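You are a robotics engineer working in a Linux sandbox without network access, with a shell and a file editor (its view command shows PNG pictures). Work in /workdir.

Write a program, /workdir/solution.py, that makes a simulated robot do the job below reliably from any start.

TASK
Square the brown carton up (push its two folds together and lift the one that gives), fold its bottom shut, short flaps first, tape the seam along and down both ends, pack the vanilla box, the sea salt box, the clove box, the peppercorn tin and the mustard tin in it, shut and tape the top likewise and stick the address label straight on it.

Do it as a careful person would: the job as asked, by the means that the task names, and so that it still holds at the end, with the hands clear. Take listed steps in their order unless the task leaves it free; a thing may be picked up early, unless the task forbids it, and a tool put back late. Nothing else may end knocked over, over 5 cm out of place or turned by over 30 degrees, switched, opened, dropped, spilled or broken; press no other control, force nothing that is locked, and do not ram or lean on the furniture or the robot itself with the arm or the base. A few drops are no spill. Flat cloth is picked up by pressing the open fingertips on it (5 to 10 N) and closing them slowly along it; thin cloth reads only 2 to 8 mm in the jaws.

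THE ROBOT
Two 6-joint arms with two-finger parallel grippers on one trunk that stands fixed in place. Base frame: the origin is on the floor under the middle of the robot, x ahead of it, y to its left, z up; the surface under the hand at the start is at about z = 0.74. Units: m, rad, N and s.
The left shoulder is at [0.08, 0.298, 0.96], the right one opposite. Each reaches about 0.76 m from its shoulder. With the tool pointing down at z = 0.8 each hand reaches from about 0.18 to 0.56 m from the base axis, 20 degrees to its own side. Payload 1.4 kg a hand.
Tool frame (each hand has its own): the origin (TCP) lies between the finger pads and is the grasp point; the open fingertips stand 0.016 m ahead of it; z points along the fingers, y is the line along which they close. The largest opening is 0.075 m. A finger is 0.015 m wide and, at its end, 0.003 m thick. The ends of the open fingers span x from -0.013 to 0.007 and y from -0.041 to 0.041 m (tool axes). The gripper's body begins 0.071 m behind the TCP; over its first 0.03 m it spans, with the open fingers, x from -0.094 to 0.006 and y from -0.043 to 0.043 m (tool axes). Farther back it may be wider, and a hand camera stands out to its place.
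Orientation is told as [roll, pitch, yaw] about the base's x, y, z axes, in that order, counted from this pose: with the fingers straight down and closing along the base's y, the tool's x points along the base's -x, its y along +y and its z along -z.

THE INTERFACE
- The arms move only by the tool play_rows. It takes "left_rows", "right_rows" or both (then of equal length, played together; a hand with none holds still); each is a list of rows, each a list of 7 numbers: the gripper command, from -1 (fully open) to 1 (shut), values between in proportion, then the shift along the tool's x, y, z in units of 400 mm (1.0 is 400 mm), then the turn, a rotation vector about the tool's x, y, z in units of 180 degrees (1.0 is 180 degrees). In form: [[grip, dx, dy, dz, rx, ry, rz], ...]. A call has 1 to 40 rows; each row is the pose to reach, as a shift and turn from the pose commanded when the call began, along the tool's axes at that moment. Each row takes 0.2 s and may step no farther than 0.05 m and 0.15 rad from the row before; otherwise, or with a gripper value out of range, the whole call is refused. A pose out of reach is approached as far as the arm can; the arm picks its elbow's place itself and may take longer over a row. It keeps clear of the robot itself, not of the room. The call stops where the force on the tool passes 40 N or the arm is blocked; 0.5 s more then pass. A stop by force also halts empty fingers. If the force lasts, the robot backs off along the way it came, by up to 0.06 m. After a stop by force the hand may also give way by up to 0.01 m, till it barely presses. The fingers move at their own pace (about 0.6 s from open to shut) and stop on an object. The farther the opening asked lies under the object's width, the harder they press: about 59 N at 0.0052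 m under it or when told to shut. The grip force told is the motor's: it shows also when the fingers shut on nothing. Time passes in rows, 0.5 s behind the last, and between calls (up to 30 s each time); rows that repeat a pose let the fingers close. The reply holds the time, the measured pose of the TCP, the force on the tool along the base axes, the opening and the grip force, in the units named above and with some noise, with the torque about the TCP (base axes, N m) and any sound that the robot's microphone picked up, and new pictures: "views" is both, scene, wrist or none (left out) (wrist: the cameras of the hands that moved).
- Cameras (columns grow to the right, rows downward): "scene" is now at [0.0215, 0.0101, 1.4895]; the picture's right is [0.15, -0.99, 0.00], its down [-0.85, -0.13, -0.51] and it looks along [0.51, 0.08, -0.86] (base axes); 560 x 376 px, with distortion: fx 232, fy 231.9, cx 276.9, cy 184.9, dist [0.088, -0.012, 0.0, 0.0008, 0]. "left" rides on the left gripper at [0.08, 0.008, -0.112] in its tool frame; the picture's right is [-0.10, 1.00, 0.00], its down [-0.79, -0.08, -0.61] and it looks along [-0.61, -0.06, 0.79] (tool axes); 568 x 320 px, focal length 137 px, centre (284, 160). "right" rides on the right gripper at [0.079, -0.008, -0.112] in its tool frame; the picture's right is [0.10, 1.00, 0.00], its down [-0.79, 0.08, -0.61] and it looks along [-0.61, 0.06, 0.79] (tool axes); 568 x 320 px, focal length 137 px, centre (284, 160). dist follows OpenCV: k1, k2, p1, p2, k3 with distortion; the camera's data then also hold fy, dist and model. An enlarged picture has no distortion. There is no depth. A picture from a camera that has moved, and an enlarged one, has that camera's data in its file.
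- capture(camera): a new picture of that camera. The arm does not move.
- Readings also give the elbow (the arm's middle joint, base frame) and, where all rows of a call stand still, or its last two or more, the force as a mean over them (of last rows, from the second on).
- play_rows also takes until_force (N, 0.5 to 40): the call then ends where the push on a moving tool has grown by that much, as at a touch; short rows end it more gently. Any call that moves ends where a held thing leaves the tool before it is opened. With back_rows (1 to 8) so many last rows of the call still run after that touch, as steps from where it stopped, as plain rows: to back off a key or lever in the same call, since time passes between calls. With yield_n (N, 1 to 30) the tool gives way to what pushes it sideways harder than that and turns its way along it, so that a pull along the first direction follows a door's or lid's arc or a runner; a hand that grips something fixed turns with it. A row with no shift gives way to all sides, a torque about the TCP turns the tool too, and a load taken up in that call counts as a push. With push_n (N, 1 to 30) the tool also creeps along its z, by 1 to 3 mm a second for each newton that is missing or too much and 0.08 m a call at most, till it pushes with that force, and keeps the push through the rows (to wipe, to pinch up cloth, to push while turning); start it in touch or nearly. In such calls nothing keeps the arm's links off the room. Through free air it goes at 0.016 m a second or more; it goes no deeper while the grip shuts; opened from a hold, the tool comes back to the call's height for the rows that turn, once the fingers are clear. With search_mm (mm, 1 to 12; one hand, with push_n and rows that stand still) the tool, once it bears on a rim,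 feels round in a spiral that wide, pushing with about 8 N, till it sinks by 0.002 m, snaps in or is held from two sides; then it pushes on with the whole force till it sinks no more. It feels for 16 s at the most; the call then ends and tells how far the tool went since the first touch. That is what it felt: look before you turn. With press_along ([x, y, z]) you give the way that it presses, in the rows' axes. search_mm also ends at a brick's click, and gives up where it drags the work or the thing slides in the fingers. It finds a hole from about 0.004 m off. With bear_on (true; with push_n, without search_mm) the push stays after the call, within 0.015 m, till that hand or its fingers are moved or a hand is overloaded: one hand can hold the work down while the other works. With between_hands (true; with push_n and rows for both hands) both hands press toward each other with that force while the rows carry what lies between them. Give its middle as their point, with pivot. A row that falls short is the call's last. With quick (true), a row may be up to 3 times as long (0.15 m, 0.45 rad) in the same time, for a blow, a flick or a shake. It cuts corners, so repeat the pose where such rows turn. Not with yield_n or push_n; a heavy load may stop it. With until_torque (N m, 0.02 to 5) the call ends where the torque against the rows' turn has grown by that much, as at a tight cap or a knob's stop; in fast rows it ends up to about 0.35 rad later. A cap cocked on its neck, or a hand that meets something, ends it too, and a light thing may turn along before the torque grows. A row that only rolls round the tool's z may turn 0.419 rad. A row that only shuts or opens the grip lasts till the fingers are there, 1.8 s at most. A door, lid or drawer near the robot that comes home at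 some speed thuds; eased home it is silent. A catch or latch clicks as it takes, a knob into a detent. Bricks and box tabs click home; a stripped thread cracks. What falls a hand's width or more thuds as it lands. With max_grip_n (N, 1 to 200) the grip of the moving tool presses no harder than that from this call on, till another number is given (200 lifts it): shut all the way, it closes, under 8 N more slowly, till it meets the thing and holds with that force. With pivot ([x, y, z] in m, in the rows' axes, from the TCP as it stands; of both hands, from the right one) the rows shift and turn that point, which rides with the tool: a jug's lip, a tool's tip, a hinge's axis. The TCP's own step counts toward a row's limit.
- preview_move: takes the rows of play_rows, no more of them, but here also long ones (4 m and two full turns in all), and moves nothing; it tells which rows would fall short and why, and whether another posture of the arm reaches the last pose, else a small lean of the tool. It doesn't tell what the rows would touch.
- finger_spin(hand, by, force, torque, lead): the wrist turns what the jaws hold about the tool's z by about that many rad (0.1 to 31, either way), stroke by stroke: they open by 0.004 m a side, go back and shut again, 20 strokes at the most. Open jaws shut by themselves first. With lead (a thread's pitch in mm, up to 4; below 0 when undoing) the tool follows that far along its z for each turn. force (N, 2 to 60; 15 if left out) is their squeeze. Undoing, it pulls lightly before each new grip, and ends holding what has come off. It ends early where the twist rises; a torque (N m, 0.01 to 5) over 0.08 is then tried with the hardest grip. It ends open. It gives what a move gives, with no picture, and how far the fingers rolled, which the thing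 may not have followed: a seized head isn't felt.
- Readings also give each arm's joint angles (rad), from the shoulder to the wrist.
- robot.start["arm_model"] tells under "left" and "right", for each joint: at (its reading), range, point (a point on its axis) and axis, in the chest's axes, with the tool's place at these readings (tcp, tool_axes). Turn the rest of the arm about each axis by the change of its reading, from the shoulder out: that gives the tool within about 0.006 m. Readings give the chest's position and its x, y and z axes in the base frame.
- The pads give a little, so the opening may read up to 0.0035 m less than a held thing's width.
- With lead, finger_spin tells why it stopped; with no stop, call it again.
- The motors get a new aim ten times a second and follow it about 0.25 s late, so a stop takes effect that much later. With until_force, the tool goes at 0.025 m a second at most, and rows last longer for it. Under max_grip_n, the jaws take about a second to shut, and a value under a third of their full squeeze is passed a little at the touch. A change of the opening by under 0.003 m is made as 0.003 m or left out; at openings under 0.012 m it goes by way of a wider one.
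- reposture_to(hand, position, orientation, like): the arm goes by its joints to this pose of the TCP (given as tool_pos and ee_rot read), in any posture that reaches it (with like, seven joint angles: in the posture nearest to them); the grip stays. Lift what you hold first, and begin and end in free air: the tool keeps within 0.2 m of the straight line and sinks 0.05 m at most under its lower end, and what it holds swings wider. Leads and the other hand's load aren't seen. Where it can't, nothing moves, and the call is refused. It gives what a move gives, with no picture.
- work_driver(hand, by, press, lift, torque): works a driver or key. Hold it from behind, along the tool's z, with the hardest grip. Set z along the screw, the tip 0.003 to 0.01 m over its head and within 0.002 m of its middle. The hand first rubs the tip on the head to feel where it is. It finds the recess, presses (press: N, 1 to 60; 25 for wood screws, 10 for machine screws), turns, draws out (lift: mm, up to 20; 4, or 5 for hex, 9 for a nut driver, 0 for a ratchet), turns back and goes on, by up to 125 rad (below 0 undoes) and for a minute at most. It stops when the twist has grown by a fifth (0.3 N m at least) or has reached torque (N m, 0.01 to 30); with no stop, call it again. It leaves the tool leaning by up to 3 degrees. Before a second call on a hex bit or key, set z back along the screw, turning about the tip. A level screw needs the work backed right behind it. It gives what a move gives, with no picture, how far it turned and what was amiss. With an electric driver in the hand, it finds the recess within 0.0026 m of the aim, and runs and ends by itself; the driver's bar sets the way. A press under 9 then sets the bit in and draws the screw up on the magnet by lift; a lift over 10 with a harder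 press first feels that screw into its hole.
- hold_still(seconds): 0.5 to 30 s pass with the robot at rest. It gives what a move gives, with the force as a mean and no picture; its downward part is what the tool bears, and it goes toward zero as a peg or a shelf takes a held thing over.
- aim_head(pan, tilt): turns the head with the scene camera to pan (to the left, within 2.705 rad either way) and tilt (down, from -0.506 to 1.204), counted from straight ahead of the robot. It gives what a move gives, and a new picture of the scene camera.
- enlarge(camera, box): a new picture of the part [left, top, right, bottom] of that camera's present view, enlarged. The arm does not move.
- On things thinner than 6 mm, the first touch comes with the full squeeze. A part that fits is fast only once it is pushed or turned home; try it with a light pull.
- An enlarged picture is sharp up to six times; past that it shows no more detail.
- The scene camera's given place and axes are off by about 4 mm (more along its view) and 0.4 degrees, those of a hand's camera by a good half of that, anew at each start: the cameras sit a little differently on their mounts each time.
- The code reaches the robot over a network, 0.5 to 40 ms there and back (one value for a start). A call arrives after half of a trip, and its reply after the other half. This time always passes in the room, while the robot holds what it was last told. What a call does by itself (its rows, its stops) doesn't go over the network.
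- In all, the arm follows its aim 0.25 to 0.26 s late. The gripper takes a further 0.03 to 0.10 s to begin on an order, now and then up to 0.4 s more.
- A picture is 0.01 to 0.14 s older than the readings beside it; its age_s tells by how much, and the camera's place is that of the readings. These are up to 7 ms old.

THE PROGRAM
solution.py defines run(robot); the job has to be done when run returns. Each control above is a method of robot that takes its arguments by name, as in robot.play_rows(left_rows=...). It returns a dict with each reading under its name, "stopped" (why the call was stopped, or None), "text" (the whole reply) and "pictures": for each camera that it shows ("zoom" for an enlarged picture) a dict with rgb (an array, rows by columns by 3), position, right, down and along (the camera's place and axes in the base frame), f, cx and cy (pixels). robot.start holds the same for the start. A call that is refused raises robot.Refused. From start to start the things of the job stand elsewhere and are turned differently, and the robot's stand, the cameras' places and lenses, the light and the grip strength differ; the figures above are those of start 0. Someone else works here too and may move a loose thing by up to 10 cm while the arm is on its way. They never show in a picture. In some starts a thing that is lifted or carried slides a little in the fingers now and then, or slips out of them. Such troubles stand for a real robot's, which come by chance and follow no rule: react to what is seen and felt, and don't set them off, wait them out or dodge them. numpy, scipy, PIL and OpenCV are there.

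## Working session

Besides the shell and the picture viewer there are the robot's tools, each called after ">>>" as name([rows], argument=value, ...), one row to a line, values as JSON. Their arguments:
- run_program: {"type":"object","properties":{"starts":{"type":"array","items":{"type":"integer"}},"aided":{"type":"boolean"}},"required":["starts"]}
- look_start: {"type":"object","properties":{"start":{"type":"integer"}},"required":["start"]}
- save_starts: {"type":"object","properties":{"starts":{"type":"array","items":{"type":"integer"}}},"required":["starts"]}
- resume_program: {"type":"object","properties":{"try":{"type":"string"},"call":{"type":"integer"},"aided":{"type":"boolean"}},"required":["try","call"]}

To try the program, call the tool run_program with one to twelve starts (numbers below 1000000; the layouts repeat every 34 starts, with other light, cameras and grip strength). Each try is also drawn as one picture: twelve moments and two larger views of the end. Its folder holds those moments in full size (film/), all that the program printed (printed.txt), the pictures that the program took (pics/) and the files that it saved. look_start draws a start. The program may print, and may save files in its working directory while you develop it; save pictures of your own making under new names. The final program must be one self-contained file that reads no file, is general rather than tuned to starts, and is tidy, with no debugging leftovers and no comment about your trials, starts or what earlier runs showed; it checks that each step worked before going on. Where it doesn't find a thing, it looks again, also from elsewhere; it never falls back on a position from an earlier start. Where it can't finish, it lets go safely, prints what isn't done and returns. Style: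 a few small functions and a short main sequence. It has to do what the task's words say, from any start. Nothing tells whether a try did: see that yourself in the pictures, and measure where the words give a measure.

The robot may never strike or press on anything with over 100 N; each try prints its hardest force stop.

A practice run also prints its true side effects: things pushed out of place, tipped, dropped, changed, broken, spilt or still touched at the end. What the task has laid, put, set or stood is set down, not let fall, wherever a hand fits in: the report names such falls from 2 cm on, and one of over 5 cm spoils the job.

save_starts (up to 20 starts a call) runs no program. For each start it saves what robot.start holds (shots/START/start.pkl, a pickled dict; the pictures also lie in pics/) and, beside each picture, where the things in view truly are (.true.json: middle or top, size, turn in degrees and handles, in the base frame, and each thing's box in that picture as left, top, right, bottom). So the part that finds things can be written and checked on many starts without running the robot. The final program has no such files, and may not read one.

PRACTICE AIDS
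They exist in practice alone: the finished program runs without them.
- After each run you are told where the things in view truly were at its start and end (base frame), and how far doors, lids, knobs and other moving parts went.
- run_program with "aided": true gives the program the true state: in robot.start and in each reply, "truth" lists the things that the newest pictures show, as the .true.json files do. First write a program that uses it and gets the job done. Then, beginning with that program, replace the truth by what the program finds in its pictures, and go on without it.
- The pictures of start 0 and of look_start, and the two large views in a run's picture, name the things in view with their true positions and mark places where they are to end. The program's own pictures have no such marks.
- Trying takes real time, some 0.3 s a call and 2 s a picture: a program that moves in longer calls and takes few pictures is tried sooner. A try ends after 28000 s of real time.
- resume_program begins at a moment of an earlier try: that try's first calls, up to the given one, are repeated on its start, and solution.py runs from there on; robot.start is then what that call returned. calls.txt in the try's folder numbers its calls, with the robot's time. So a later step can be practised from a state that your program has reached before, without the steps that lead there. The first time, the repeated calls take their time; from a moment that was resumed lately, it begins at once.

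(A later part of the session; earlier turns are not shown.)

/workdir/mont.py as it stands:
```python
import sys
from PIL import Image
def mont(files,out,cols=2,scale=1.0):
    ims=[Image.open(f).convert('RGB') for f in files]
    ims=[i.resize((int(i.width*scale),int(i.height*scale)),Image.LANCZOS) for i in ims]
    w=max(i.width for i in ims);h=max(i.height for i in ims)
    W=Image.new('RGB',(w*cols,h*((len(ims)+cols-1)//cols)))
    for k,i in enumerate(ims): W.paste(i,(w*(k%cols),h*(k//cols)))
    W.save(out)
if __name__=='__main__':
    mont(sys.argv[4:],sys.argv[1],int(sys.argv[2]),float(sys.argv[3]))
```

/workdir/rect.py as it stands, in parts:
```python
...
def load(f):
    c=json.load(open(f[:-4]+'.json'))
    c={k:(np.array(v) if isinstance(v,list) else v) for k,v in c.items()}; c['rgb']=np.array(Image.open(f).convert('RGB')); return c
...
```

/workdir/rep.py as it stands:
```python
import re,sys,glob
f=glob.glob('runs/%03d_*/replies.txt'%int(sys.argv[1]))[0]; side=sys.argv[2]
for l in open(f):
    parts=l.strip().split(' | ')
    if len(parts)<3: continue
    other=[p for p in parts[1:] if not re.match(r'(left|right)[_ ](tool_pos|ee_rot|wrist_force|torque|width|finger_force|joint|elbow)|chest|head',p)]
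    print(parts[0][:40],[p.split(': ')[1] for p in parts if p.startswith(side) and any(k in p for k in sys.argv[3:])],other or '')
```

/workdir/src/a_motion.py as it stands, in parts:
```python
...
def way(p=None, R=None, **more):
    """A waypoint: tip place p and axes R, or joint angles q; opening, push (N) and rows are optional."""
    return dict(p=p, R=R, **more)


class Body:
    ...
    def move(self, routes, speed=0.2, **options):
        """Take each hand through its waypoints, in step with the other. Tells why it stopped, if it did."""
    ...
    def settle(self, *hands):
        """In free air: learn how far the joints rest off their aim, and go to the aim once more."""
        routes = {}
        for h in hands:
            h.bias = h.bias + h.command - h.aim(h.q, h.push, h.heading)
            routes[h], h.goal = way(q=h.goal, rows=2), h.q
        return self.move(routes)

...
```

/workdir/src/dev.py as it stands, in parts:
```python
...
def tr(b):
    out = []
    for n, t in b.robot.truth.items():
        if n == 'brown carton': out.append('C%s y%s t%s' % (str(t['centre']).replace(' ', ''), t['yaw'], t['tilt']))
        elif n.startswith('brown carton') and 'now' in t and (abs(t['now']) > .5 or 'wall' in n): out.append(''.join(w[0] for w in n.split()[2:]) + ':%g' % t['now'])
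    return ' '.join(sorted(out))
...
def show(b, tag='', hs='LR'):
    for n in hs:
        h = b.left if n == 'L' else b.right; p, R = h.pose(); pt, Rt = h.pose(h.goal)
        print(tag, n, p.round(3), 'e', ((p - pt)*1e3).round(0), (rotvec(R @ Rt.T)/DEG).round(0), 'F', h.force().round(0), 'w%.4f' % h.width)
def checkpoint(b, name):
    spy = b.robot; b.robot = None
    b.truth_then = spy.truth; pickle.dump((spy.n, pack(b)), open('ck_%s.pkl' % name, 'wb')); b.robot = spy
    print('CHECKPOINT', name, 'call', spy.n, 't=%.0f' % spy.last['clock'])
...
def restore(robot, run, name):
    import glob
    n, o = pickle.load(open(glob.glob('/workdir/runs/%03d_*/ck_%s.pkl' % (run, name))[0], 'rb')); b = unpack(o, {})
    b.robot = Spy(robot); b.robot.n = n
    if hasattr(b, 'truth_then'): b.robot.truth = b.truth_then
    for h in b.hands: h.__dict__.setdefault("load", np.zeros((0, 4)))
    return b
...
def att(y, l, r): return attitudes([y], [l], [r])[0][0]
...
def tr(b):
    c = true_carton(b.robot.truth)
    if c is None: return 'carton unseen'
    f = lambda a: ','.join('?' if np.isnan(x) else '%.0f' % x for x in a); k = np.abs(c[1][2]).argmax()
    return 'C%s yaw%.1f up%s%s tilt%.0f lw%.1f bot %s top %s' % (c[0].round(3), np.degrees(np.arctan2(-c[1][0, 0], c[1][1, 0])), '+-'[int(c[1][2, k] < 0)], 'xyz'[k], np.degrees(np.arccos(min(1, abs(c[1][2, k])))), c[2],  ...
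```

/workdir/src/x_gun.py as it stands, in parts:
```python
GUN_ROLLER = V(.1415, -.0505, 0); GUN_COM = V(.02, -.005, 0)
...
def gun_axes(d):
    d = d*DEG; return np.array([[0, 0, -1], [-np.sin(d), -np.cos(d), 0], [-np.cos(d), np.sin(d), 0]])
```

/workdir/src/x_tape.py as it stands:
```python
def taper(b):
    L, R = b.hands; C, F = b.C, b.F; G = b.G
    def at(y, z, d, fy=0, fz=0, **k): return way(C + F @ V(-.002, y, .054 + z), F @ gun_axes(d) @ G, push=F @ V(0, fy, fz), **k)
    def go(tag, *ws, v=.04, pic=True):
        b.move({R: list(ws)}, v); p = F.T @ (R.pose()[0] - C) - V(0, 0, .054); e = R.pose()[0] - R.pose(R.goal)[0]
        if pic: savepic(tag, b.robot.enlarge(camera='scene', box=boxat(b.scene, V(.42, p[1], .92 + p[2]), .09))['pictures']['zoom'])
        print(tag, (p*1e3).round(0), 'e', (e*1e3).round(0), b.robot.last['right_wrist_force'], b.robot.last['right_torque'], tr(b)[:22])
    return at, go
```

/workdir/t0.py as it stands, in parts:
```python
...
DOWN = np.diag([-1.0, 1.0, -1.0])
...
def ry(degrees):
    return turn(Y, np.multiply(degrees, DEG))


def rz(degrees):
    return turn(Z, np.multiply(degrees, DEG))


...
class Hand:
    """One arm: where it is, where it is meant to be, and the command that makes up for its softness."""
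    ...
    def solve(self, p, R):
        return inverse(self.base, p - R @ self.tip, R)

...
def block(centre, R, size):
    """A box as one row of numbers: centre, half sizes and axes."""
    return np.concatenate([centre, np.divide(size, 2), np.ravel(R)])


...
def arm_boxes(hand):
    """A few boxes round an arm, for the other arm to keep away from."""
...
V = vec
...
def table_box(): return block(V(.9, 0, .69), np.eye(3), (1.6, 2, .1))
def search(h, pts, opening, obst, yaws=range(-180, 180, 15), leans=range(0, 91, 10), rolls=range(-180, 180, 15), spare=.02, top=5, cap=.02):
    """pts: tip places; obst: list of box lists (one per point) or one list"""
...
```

>>> resume_program(try="033_start30", call=87, aided=true)

```text
start 30: the program ran to its end; ended at 292 s after 10 calls; force stops 0; side effects: pc carton back bottom is still touched; pc carton front bottom is still touched; pc gun is still touched; picture: runs/035_start30/film.png
truly, at the start (base frame, m): brown carton middle [0.441, -0.007, 0.742], turned -90.0 degrees; vanilla box middle [0.63, 0.241, 0.753], turned 88.0 degrees; brown carton inside top [0.396, -0.007, 0.818], turned -90.0 degrees; sea salt box middle [0.624, 0.038, 0.76], turned -25.0 degrees; clove box middle [0.67, -0.112, 0.758], turned -67.0 degrees; peppercorn tin middle [0.475, 0.169, 0.76], turned 166.0 degrees; mustard tin middle [0.38, 0.342, 0.76], turned 124.0 degrees; address label middle [0.6, -0.375, 0.815], turned -90.0 degrees; brown carton back bottom flap middle [0.352, -0.157, 0.751], turned to 0.0 degrees (shut 90.0, open 0.0); brown carton back wall middle [0.441, -0.157, 0.751], turned to 178.0 degrees (shut 90.0, open 0.0); brown carton back top flap middle [0.529, -0.157, 0.751],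 turned to 0.0 degrees (shut 90.0, open 0.0); brown carton front bottom flap middle [0.352, -0.007, 0.742], turned to 0.0 degrees (shut 90.0, open 0.0); brown carton left bottom flap middle [0.356, 0.023, 0.748], turned to 0.0 degrees (shut 90.0, open 0.0); brown carton left wall middle [0.441, 0.023, 0.748], turned to 2.0 degrees (shut 90.0, open 0.0); brown carton left top flap middle [0.526, 0.023, 0.748], turned to 0.0 degrees (shut 90.0, open 0.0); label feeder middle [0.626, -0.375, 0.777], turned -90.0 degrees
truly, at the end (base frame, m): brown carton middle [0.349, -0.006, 0.866], turned -88.0 degrees; vanilla box middle [0.63, 0.241, 0.753], turned 88.0 degrees; brown carton inside top [0.425, -0.004, 0.911], turned -88.0 degrees; sea salt box middle [0.624, 0.038, 0.76], turned -25.0 degrees; clove box middle [0.67, -0.112, 0.758], turned -67.0 degrees; peppercorn tin middle [0.466, 0.419, 0.76], turned 167.0 degrees; mustard tin middle [0.38, 0.342, 0.76], turned 124.0 degrees; address label middle [0.6, -0.375, 0.815], turned -90.0 degrees; brown carton left bottom flap middle [0.423, 0.064, 0.913], turned to 90.1 degrees (shut 90.0, open 0.0); red tape gun middle [0.436, -0.309, 0.916], turned 91.0 degrees; brown carton left wall middle [0.423, 0.103, 0.866], turned to 89.4 degrees (shut 90.0, open 0.0); brown carton back bottom flap middle [0.464, -0.004, 0.917], turned to 90.3 degrees (shut 90.0, open 0.0); brown carton front bottom flap middle [0.387, -0.005, 0.917], turned to 90.3 degrees (shut 90.0, open 0.0); brown carton back wall middle [0.502, -0.003, 0.866], turned to 90.6 degrees (shut 90.0, open 0.0); brown carton right bottom flap middle [0.428, -0.073, 0.913], turned to 90.1 degrees (shut 90.0, open 0.0); brown carton left top flap middle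 [0.423, 0.103, 0.781], turned to -0.0 degrees (shut 90.0, open 0.0)
truly, parts that move: brown carton back bottom flap turns from 90 (shut) to 0 (open) degrees: 0 at the start, 0 to 90.3 on the way, 90.3 at the end; brown carton back wall turns from 90 (shut) to 0 (open) degrees: 178 at the start, 90.6 to 178 on the way, 90.6 at the end; brown carton back top flap turns from 90 (shut) to 0 (open) degrees: 0 at the start, 0 to 0 on the way, 0 at the end; brown carton front bottom flap turns from 90 (shut) to 0 (open) degrees: 0 at the start, 0 to 90.3 on the way, 90.3 at the end; brown carton left bottom flap turns from 90 (shut) to 0 (open) degrees: 0 at the start, 0 to 90.1 on the way, 90.1 at the end; brown carton left wall turns from 90 (shut) to 0 (open) degrees: 2 at the start, 2 to 89.4 on the way, 89.4 at the end; brown carton left top flap turns from 90 (shut) to 0 (open) degrees: 0 at the start, 0 to 0 on the way, -0 at the end; brown carton right bottom flap turns from 90 (shut) to 0 (open) degrees: 90.1 at the start, 90.1 to 90.1 on the way, 90.1 at the end
b00 [  -5. -138.  -52.] e [-3.  2. -2.] [-0.5, -0.4, -0.9] [-0.14, 0.08, 0.04] C[ 0.426 -0.004  0.866
b01 [  -3. -111.  -49.] e [-1.  3.  1.] [-0.5, -10.0, -3.3] [-1.27, 0.07, 0.12] C[ 0.426 -0.004  0.866
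SOUND 91 ['heard: rip']
b02 [  -3. -155.  -23.] e [-1.  0. -3.] [-1.9, 0.9, -5.6] [-0.09, -0.09, -0.04] C[ 0.426 -0.004  0.866
b10 [  -3. -139.  -52.] e [-1.  1. -2.] [0.9, 1.2, -0.6] [-0.22, 0.06, -0.03] C[ 0.426 -0.004  0.866
b11 [  -6. -112.  -56.] e [-4.  2. -6.] [0.8, -9.9, -6.4] [-0.64, 0.0, 0.21] C[ 0.426 -0.003  0.866
SOUND 96 ['heard: rip']
b12 [  -2. -153.  -22.] e [ 0.  2. -2.] [-0.6, 1.9, -3.8] [-0.19, 0.0, -0.11] C[ 0.426 -0.004  0.866
```

```bash
cd /workdir; R=runs/035_start30; python mont.py pics/m.png 2 1 $R/b01.png $R/b02.png $R/b11.png $R/b12.png; python rep.py 35 right xx; python rep.py 34 right xx
```

```text
#88 play_rows clock: 278.1 [] 
#89 play_rows clock: 281.3 [] ['left_mean force: [-0.27, 1.67, 14.97]', 'right_mean force: [0.57, -9.94, -3.13]']
#91 play_rows clock: 284.4 [] ['heard: rip']
#93 play_rows clock: 285.9 [] 
#94 play_rows clock: 289.1 [] ['left_mean force: [-0.44, 2.11, 15.08]', 'right_mean force: [1.16, -9.01, -6.36]']
#96 play_rows clock: 292.2 [] ['heard: rip']
#88 play_rows clock: 279.1 [] 
#89 play_rows clock: 280.6 [] 
#91 play_rows clock: 282.1 [] 
#92 play_rows clock: 283.3 [] 
#94 play_rows clock: 285.2 [] 
#96 play_rows clock: 286.9 [] 
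#97 play_rows clock: 288.4 [] 
```

View /workdir/pics/m.png

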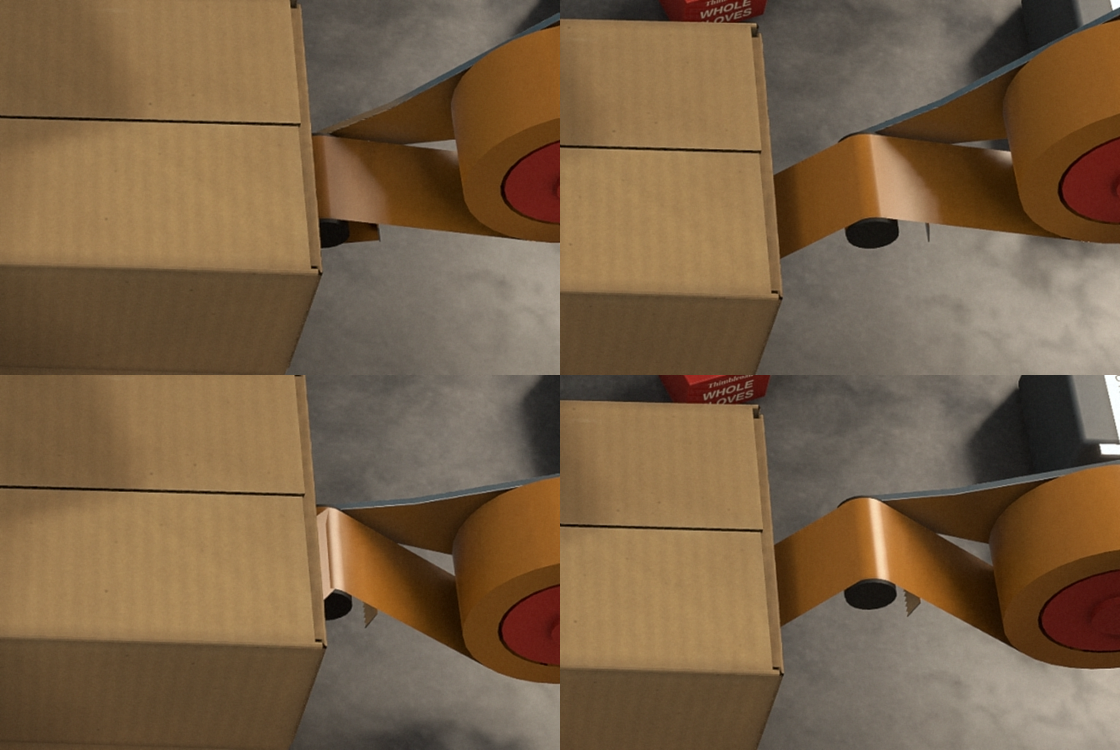

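```bash
cd /workdir; cat src/a_motion.py src/b_space.py src/dev.py src/x_gun.py > t0.py; cat > t.py <<'E'
from t0 import *
import pickle
st=pickle.load(open('shots/30/start.pkl','rb'))
L,R=Hand('left',st),Hand('right',st)
G=ry(-8)@DOWN@rz(180); R.tip=G.T@(GUN_ROLLER-V(-.05,-.0173,0)); R.opening=.022
def gunboxes(p,A):
    o=p-A@GUN_ROLLER
    return [block(o+A@V(.035,.009,0),A,(.108,.108,.058)),block(o+A@V(.11,-.04,0),A,(.087,.048,.058)),block(o+A@V(-.094,-.017,0),A,(.12,.024,.03))]
RC=np.array([[0,1,0],[1,0,0],[0,0,-1.]])
for cx,top in ((.43,.92),(.46,.848)):
  boxes=[table_box(),block(V(cx,0,(top+.74)/2),np.eye(3),(.157,.217,top-.74))]
  for y,z,d in ((0,.012,-10),(.05,.012,-10),(.11,.012,-10),(.14,-.005,-5),(.165,-.025,-5),(.165,-.025,-30)):
    p=V(cx,y,top+z); A=gun_axes(d); R.goal,m=R.solve(p,A@G); boxes+=gunboxes(p,A)+arm_boxes(R); print('%.2f'%m,end=' ')
  print()
  for tip in ((.058,.08),(.058,.03),(-.058,.09)):
    for op in (0,.05):
      L.tip=V(0,0,.016); print(cx,top,tip,op)
      search(L,[V(cx+tip[0],tip[1],top+.004)],op,boxes,yaws=range(-150,30,10),leans=range(20,81,10),top=2,spare=.05)
E
python t.py
```

```text
0.76 0.66 0.57 0.50 0.47 0.65 
0.43 0.92 (0.058, 0.08) 0
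  att [-90  60 -75] clear 0.014 margin 0.51 [-0.1  0.8  1.2  0.9  1.  -0. ]
  att [-90  50 -90] clear 0.013 margin 0.50 [-0.2  0.8  1.1  1.   0.9 -0.3]
0.43 0.92 (0.058, 0.08) 0.05
  att [-90  50 -90] clear 0.013 margin 0.50 [-0.2  0.8  1.1  1.   0.9 -0.3]
  att [-90  60 -75] clear 0.010 margin 0.51 [-0.1  0.8  1.2  0.9  1.  -0. ]
0.43 0.92 (0.058, 0.03) 0
  att [-100   70  -30] clear 0.004 margin 0.32 [-0.2  0.9  1.   1.   1.2  0.9]
  att [-100   70  -15] clear 0.003 margin 0.32 [-0.2  0.8  1.1  1.   1.2  1.1]
0.43 0.92 (0.058, 0.03) 0.05
  att [-100   60  -30] clear -0.006 margin 0.40 [-0.3  0.9  0.9  1.1  1.   0.8]
  att [-100   70  -30] clear -0.004 margin 0.32 [-0.2  0.9  1.   1.   1.2  0.9]
0.43 0.92 (-0.058, 0.09) 0
  att [ -50   70 -120] clear 0.022 margin 0.22 [-0.2  0.1  2.8 -0.9  0.6 -1.8]
  att [-50  80 -75] clear 0.019 margin 0.23 [-0.2  0.2  2.8 -1.2  0.7 -1.2]
0.43 0.92 (-0.058, 0.09) 0.05
  att [-70  80  90] clear 0.018 margin 0.16 [-0.3  0.2  2.9 -1.2  0.9  1.8]
  att [-50  80 -75] clear 0.016 margin 0.23 [-0.2  0.2  2.8 -1.2  0.7 -1.2]
0.82 0.72 0.63 0.55 0.52 0.71 
0.46 0.848 (0.058, 0.08) 0
  att [-90  60 -75] clear 0.014 margin 0.50 [-0.1  1.   1.1  0.8  1.  -0. ]
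  att [-90  50 -90] clear 0.013 margin 0.58 [-0.2  1.   1.   0.9  0.9 -0.2]
0.46 0.848 (0.058, 0.08) 0.05
  att [-90  50 -90] clear 0.013 margin 0.58 [-0.2  1.   1.   0.9  0.9 -0.2]
  att [-90  60 -75] clear 0.010 margin 0.50 [-0.1  1.   1.1  0.8  1.  -0. ]
0.46 0.848 (0.058, 0.03) 0
  att [-100   70  -30] clear 0.004 margin 0.32 [-0.2  1.2  0.8  1.   1.2  0.9]
  att [-100   70  -15] clear 0.003 margin 0.32 [-0.2  1.1  1.   0.9  1.2  1.1]
0.46 0.848 (0.058, 0.03) 0.05
  att [-100   70  -30] clear -0.004 margin 0.32 [-0.2  1.2  0.8  1.   1.2  0.9]
  att [-100   60  -15] clear -0.008 margin 0.50 [-0.3  1.1  0.9  1.   1.   1.1]
0.46 0.848 (-0.058, 0.09) 0
  att [ -50   70 -120] clear 0.022 margin 0.24 [-0.2  0.6  2.7 -1.3  0.6 -1.8]
  att [ -50   70 -105] clear 0.015 margin 0.32 [-0.2  0.6  2.7 -1.2  0.6 -1.6]
0.46 0.848 (-0.058, 0.09) 0.05
  att [ -40   70 -120] clear 0.016 margin 0.08 [-0.3  0.6  2.8 -1.5  0.4 -1.9]
  att [-50  70 -90] clear 0.009 margin 0.39 [-0.2  0.5  2.7 -1.1  0.6 -1.3]
```

```bash
cd /workdir; cat > src/e9.py <<'E'
def run(robot):
    b = restore(robot, 33, 'gun'); at, go = taper(b); L, R = b.hands; C, F = b.C, b.F
    go('b0', at(-.14, -.05, -35), at(-.1145, -.05, -35), at(-.1145, -.05, -35, 8), at(-.1145, -.05, -35, 8, rows=3), pic=False)
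    go('b1', at(-.1145, -.008, -30, 8), pic=False)
    go('b2', at(-.1145, .0, -28, 2), at(-.112, .02, -25, 0), at(-.09, .02, -20), at(-.09, .012, -20, 0, -7))
    go('b3', at(-.01, .012, -10, 0, -7))
    checkpoint(b, 'half')
    top = lambda x, y, z: C + F @ V(x, y, .054 + z)
    b.move({L: [way(push=(0, 0, 0)), way(top(0, .1, .03))]}, .05); print(tr(b))
    A = F @ att(-90, 55, -85)
    b.move({L: [way(top(.03, .14, .06), A, opening=0), way(top(.055, .075, .025))]}, .12); b.settle(L)
    b.move({L: [way(top(.055, .075, .003)), way(push=(0, 0, -10))]}, .05); show(b, hs='L')
    go('b4', at(.095, .012, -10, 0, -7))
    go('b5', at(.10, .012, -10, 0, 0), at(.125, .012, -8), at(.16, -.01, -5))
    checkpoint(b, 'over')
    for d in (-15, -25, -35, -45, -55):
        go('c%d' % -d, at(.16, -.01, d), v=.03)
    go('c60', at(.175, -.02, -55), v=.03)
E
./mk.sh a_motion.py b_space.py dev.py x_flap.py x_gun.py x_tape.py e9.py; W=.022 python dry.py 30 | tail -1
```

```text
DRY OK t=33
```

>>> resume_program(try="033_start30", call=87, aided=true)

```text
start 30: the program ran to its end; ended at 312 s after 26 calls; force stops 0; side effects: pc carton back bottom is still touched; pc gun is still touched; picture: runs/036_start30/film.png
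truly, at the start (base frame, m): brown carton middle [0.441, -0.007, 0.742], turned -90.0 degrees; vanilla box middle [0.63, 0.241, 0.753], turned 88.0 degrees; brown carton inside top [0.396, -0.007, 0.818], turned -90.0 degrees; sea salt box middle [0.624, 0.038, 0.76], turned -25.0 degrees; clove box middle [0.67, -0.112, 0.758], turned -67.0 degrees; peppercorn tin middle [0.475, 0.169, 0.76], turned 166.0 degrees; mustard tin middle [0.38, 0.342, 0.76], turned 124.0 degrees; address label middle [0.6, -0.375, 0.815], turned -90.0 degrees; brown carton back bottom flap middle [0.352, -0.157, 0.751], turned to 0.0 degrees (shut 90.0, open 0.0); brown carton back wall middle [0.441, -0.157, 0.751], turned to 178.0 degrees (shut 90.0, open 0.0); brown carton back top flap middle [0.529, -0.157, 0.751], turned to 0.0 degrees (shut 90.0, open 0.0); brown carton front bottom flap middle [0.352, -0.007, 0.742], turned to 0.0 degrees (shut 90.0, open 0.0); brown carton left bottom flap middle [0.356, 0.023, 0.748], turned to 0.0 degrees (shut 90.0, open 0.0); brown carton left wall middle [0.441, 0.023, 0.748], turned to 2.0 degrees (shut 90.0, open 0.0); brown carton left top flap middle [0.526, 0.023, 0.748], turned to 0.0 degrees (shut 90.0, open 0.0); label feeder middle [0.626, -0.375, 0.777], turned -90.0 degrees
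truly, at the end (base frame, m): brown carton middle [0.35, -0.005, 0.867], turned -88.0 degrees; vanilla box middle [0.63, 0.241, 0.753], turned 88.0 degrees; brown carton inside top [0.427, -0.003, 0.911], turned -88.0 degrees; sea salt box middle [0.624, 0.038, 0.76], turned -25.0 degrees; peppercorn tin middle [0.466, 0.419, 0.76], turned 167.0 degrees; mustard tin middle [0.38, 0.342, 0.76], turned 124.0 degrees; address label middle [0.6, -0.375, 0.815], turned -90.0 degrees; brown carton left bottom flap middle [0.425, 0.065, 0.913], turned to 90.1 degrees (shut 90.0, open 0.0); red tape gun middle [0.436, 0.025, 0.998], turned 86.0 degrees; brown carton left wall middle [0.424, 0.103, 0.866], turned to 89.4 degrees (shut 90.0, open 0.0); brown carton back bottom flap middle [0.466, -0.003, 0.917], turned to 90.3 degrees (shut 90.0, open 0.0); brown carton back wall middle [0.504, -0.003, 0.867], turned to 90.6 degrees (shut 90.0, open 0.0); brown carton front bottom flap middle [0.389, -0.004, 0.917], turned to 90.3 degrees (shut 90.0, open 0.0); brown carton left top flap middle [0.424, 0.103, 0.781], turned to -0.0 degrees (shut 90.0, open 0.0); brown carton right wall middle [0.43, -0.111, 0.867], turned to 89.4 degrees (shut 90.0, open 0.0); brown carton front top flap middle [0.35, -0.006, 0.778], turned to -0.5 degrees (shut 90.0, open 0.0)
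truly, parts that move: brown carton back bottom flap turns from 90 (shut) to 0 (open) degrees: 0 at the start, 0 to 90.3 on the way, 90.3 at the end; brown carton back wall turns from 90 (shut) to 0 (open) degrees: 178 at the start, 90.6 to 178 on the way, 90.6 at the end; brown carton back top flap turns from 90 (shut) to 0 (open) degrees: 0 at the start, 0 to 0 on the way, 0 at the end; brown carton front bottom flap turns from 90 (shut) to 0 (open) degrees: 0 at the start, 0 to 90.3 on the way, 90.3 at the end; brown carton left bottom flap turns from 90 (shut) to 0 (open) degrees: 0 at the start, 0 to 90.1 on the way, 90.1 at the end; brown carton left wall turns from 90 (shut) to 0 (open) degrees: 2 at the start, 2 to 89.4 on the way, 89.4 at the end; brown carton left top flap turns from 90 (shut) to 0 (open) degrees: 0 at the start, 0 to 0 on the way, -0 at the end; brown carton right bottom flap turns from 90 (shut) to 0 (open) degrees: 90.1 at the start, 90.1 to 90.1 on the way, 90.1 at the end
SOUND 88 ['heard: rip']
b0 [  -2. -112.  -48.] e [-0.  3.  2.] [0.3, -9.0, -3.7] [-1.11, 0.03, 0.11] C[ 0.426 -0.004  0.866
SOUND 89 ['heard: rip']
b1 [  -9. -110.  -17.] e [-7.  4. -9.] [1.2, -7.2, -4.2] [-1.16, 0.09, 0.01] C[ 0.425 -0.003  0.867
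SOUND 90 ['heard: rip']
b2 [ -5. -89.  12.] e [-3.  1.  0.] [-0.8, -1.2, 6.3] [0.57, 0.2, 0.06] C[ 0.426 -0.004  0.866
SOUND 92 ['heard: rip, rip']
b3 [ -1. -16.  12.] e [ 1. -6. -0.] [-2.3, -2.6, 2.9] [0.43, 0.07, 0.02] C[ 0.426 -0.004  0.866
CHECKPOINT half call 93 t=288
C[ 0.426 -0.004  0.866] yaw1.6 up-z tilt0 lw89.4 bot 90,90,90,90 top ?,-0,?,?
 L [0.478 0.073 0.921] e [ 0.  1. -2.] [ 1. -0.  1.] F [-1.  1. -9.] w0.0000
SOUND 98 ['heard: rip, rip']
b4 [-3. 87. 12.] e [-1. -8.  0.] [-0.9, -3.3, 2.8] [0.39, 0.07, 0.03] C[ 0.426 -0.004  0.866
SOUND 100 ['heard: rip']
b5 [ -7. 160. -13.] e [-5. -0. -3.] [-1.9, -5.6, -5.2] [0.13, -0.02, 0.04] C[ 0.426 -0.004  0.866
CHECKPOINT over call 101 t=304
c15 [ -4. 159. -10.] e [-2. -1. -0.] [2.7, 4.8, -3.6] [-0.06, -0.01, -0.03] C[ 0.426 -0.004  0.866
c25 [ -1. 163.  -6.] e [1. 3. 4.] [0.8, 2.9, -5.7] [0.04, -0.06, -0.03] C[ 0.426 -0.004  0.866
c35 [  5. 170.  15.] e [ 7. 10. 25.] [2.3, 5.0, -2.8] [-0.13, 0.12, -0.05] C[ 0.426 -0.004  0.866
c45 [ 11. 174.  43.] e [13. 14. 53.] [0.2, 1.3, -1.9] [-0.15, 0.2, 0.0] C[ 0.426 -0.004  0.866
SOUND 110 ['heard: snap']
c55 [ 13. 173.  70.] e [15. 14. 80.] [-1.6, -1.2, 3.1] [-0.09, 0.19, 0.08] C[ 0.426 -0.004  0.866
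c60 [ 14. 188.  73.] e [16. 13. 93.] [-4.3, -5.5, 4.2] [-0.16, 0.34, 0.29] C[ 0.427 -0.003  0.866
```

```bash
cd /workdir; R=runs/036_start30; python mont.py pics/m.png 3 .8 $R/b2.png $R/b4.png $R/b5.png $R/c25.png $R/c45.png $R/c60.png
```

```text
(no output)
```

View /workdir/pics/m.png

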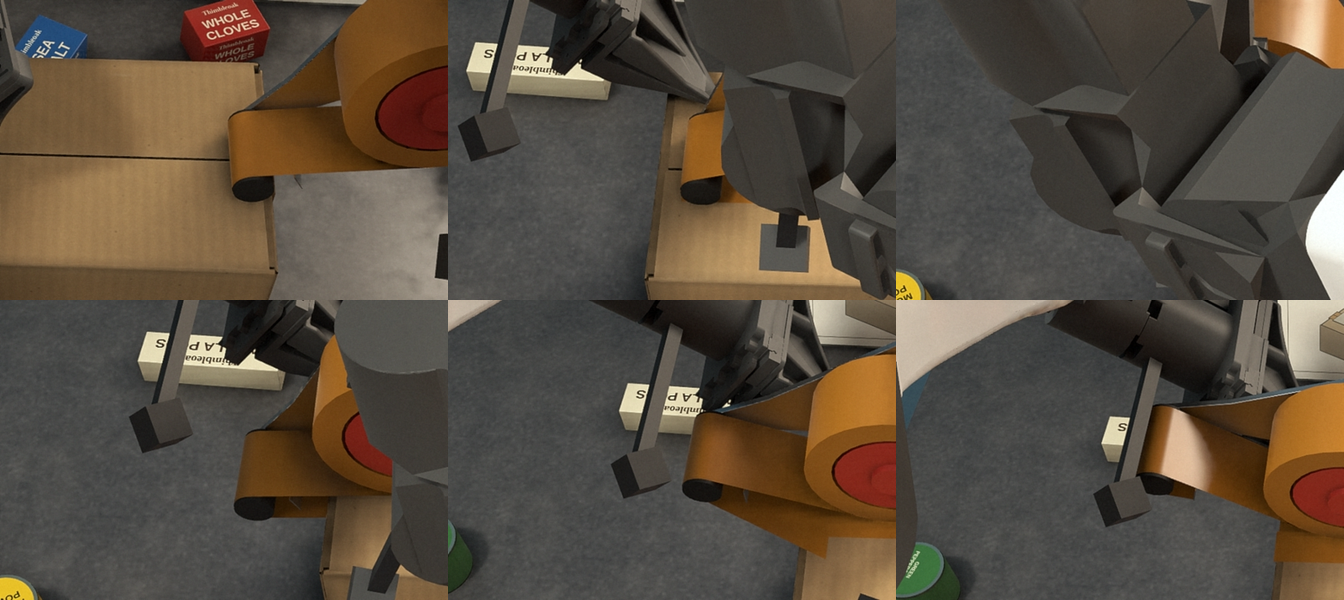

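View /workdir/runs/036_start30/film.png

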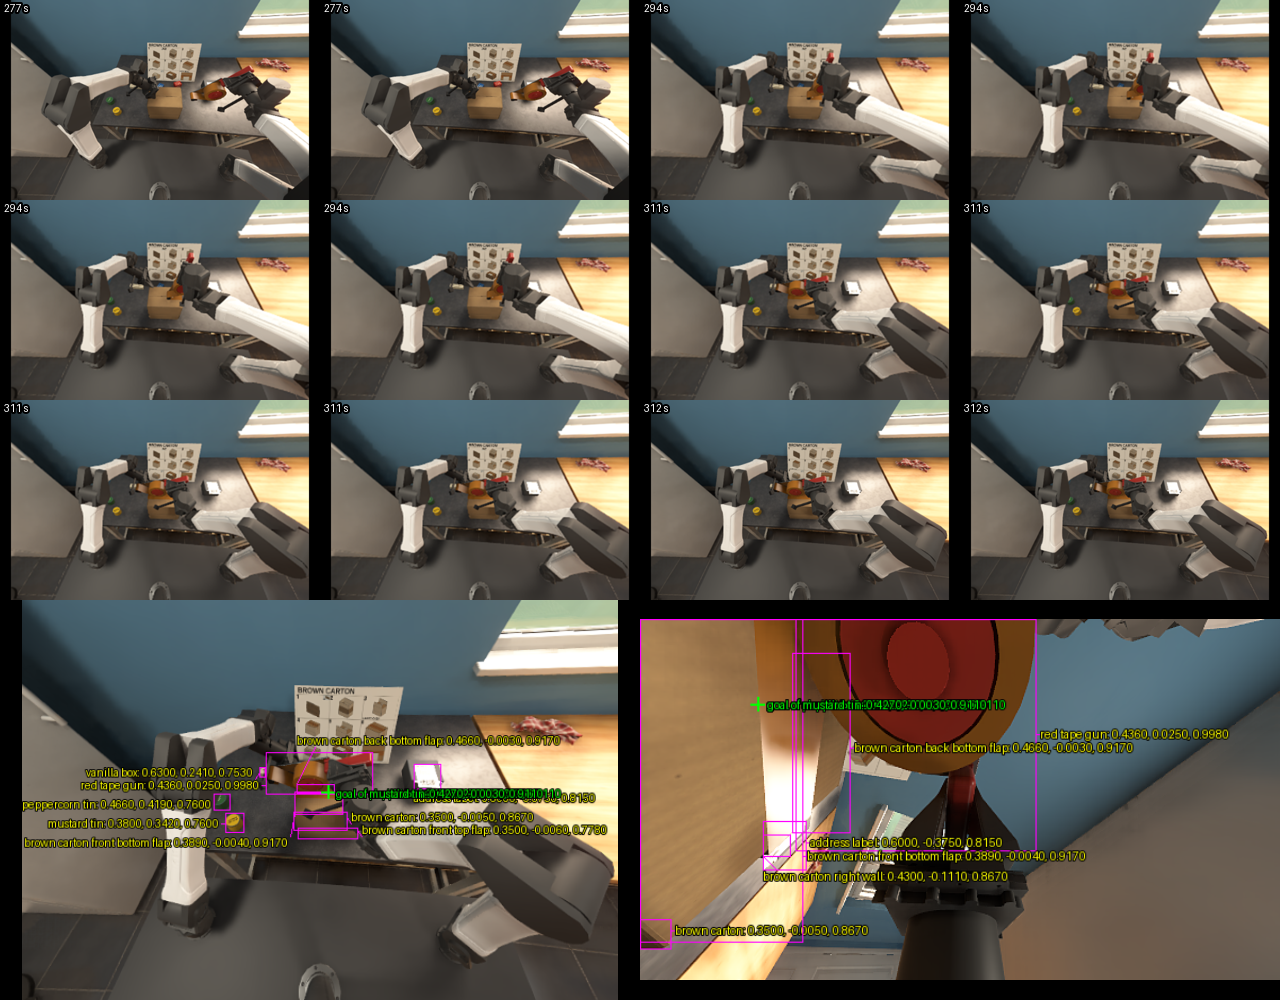

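```bash
cd /workdir; ls; wc -l src/*; ls runs 2>/dev/null | tail -5
```

```text
__pycache__
dry
dry.py
e1.py
e2.py
e3.py
e4.py
kin.py
lib0.py
lib1.py
maps.py
mk.sh
mont.py
pics
rect.py
rep.py
runs
s1.py
shots
solution.py
src
start0
t.py
t0.py
tab.py
  248 src/a_motion.py
  131 src/b_space.py
  132 src/dev.py
   15 src/e5.py
   11 src/e6.py
    9 src/e7.py
   11 src/e8.py
   18 src/e9.py
   35 src/x_flap.py
   18 src/x_gun.py
   44 src/x_sq.py
    8 src/x_tape.py
   20 src/x_turn.py
  700 total
032_start30
033_start30
034_start30
035_start30
036_start30
```

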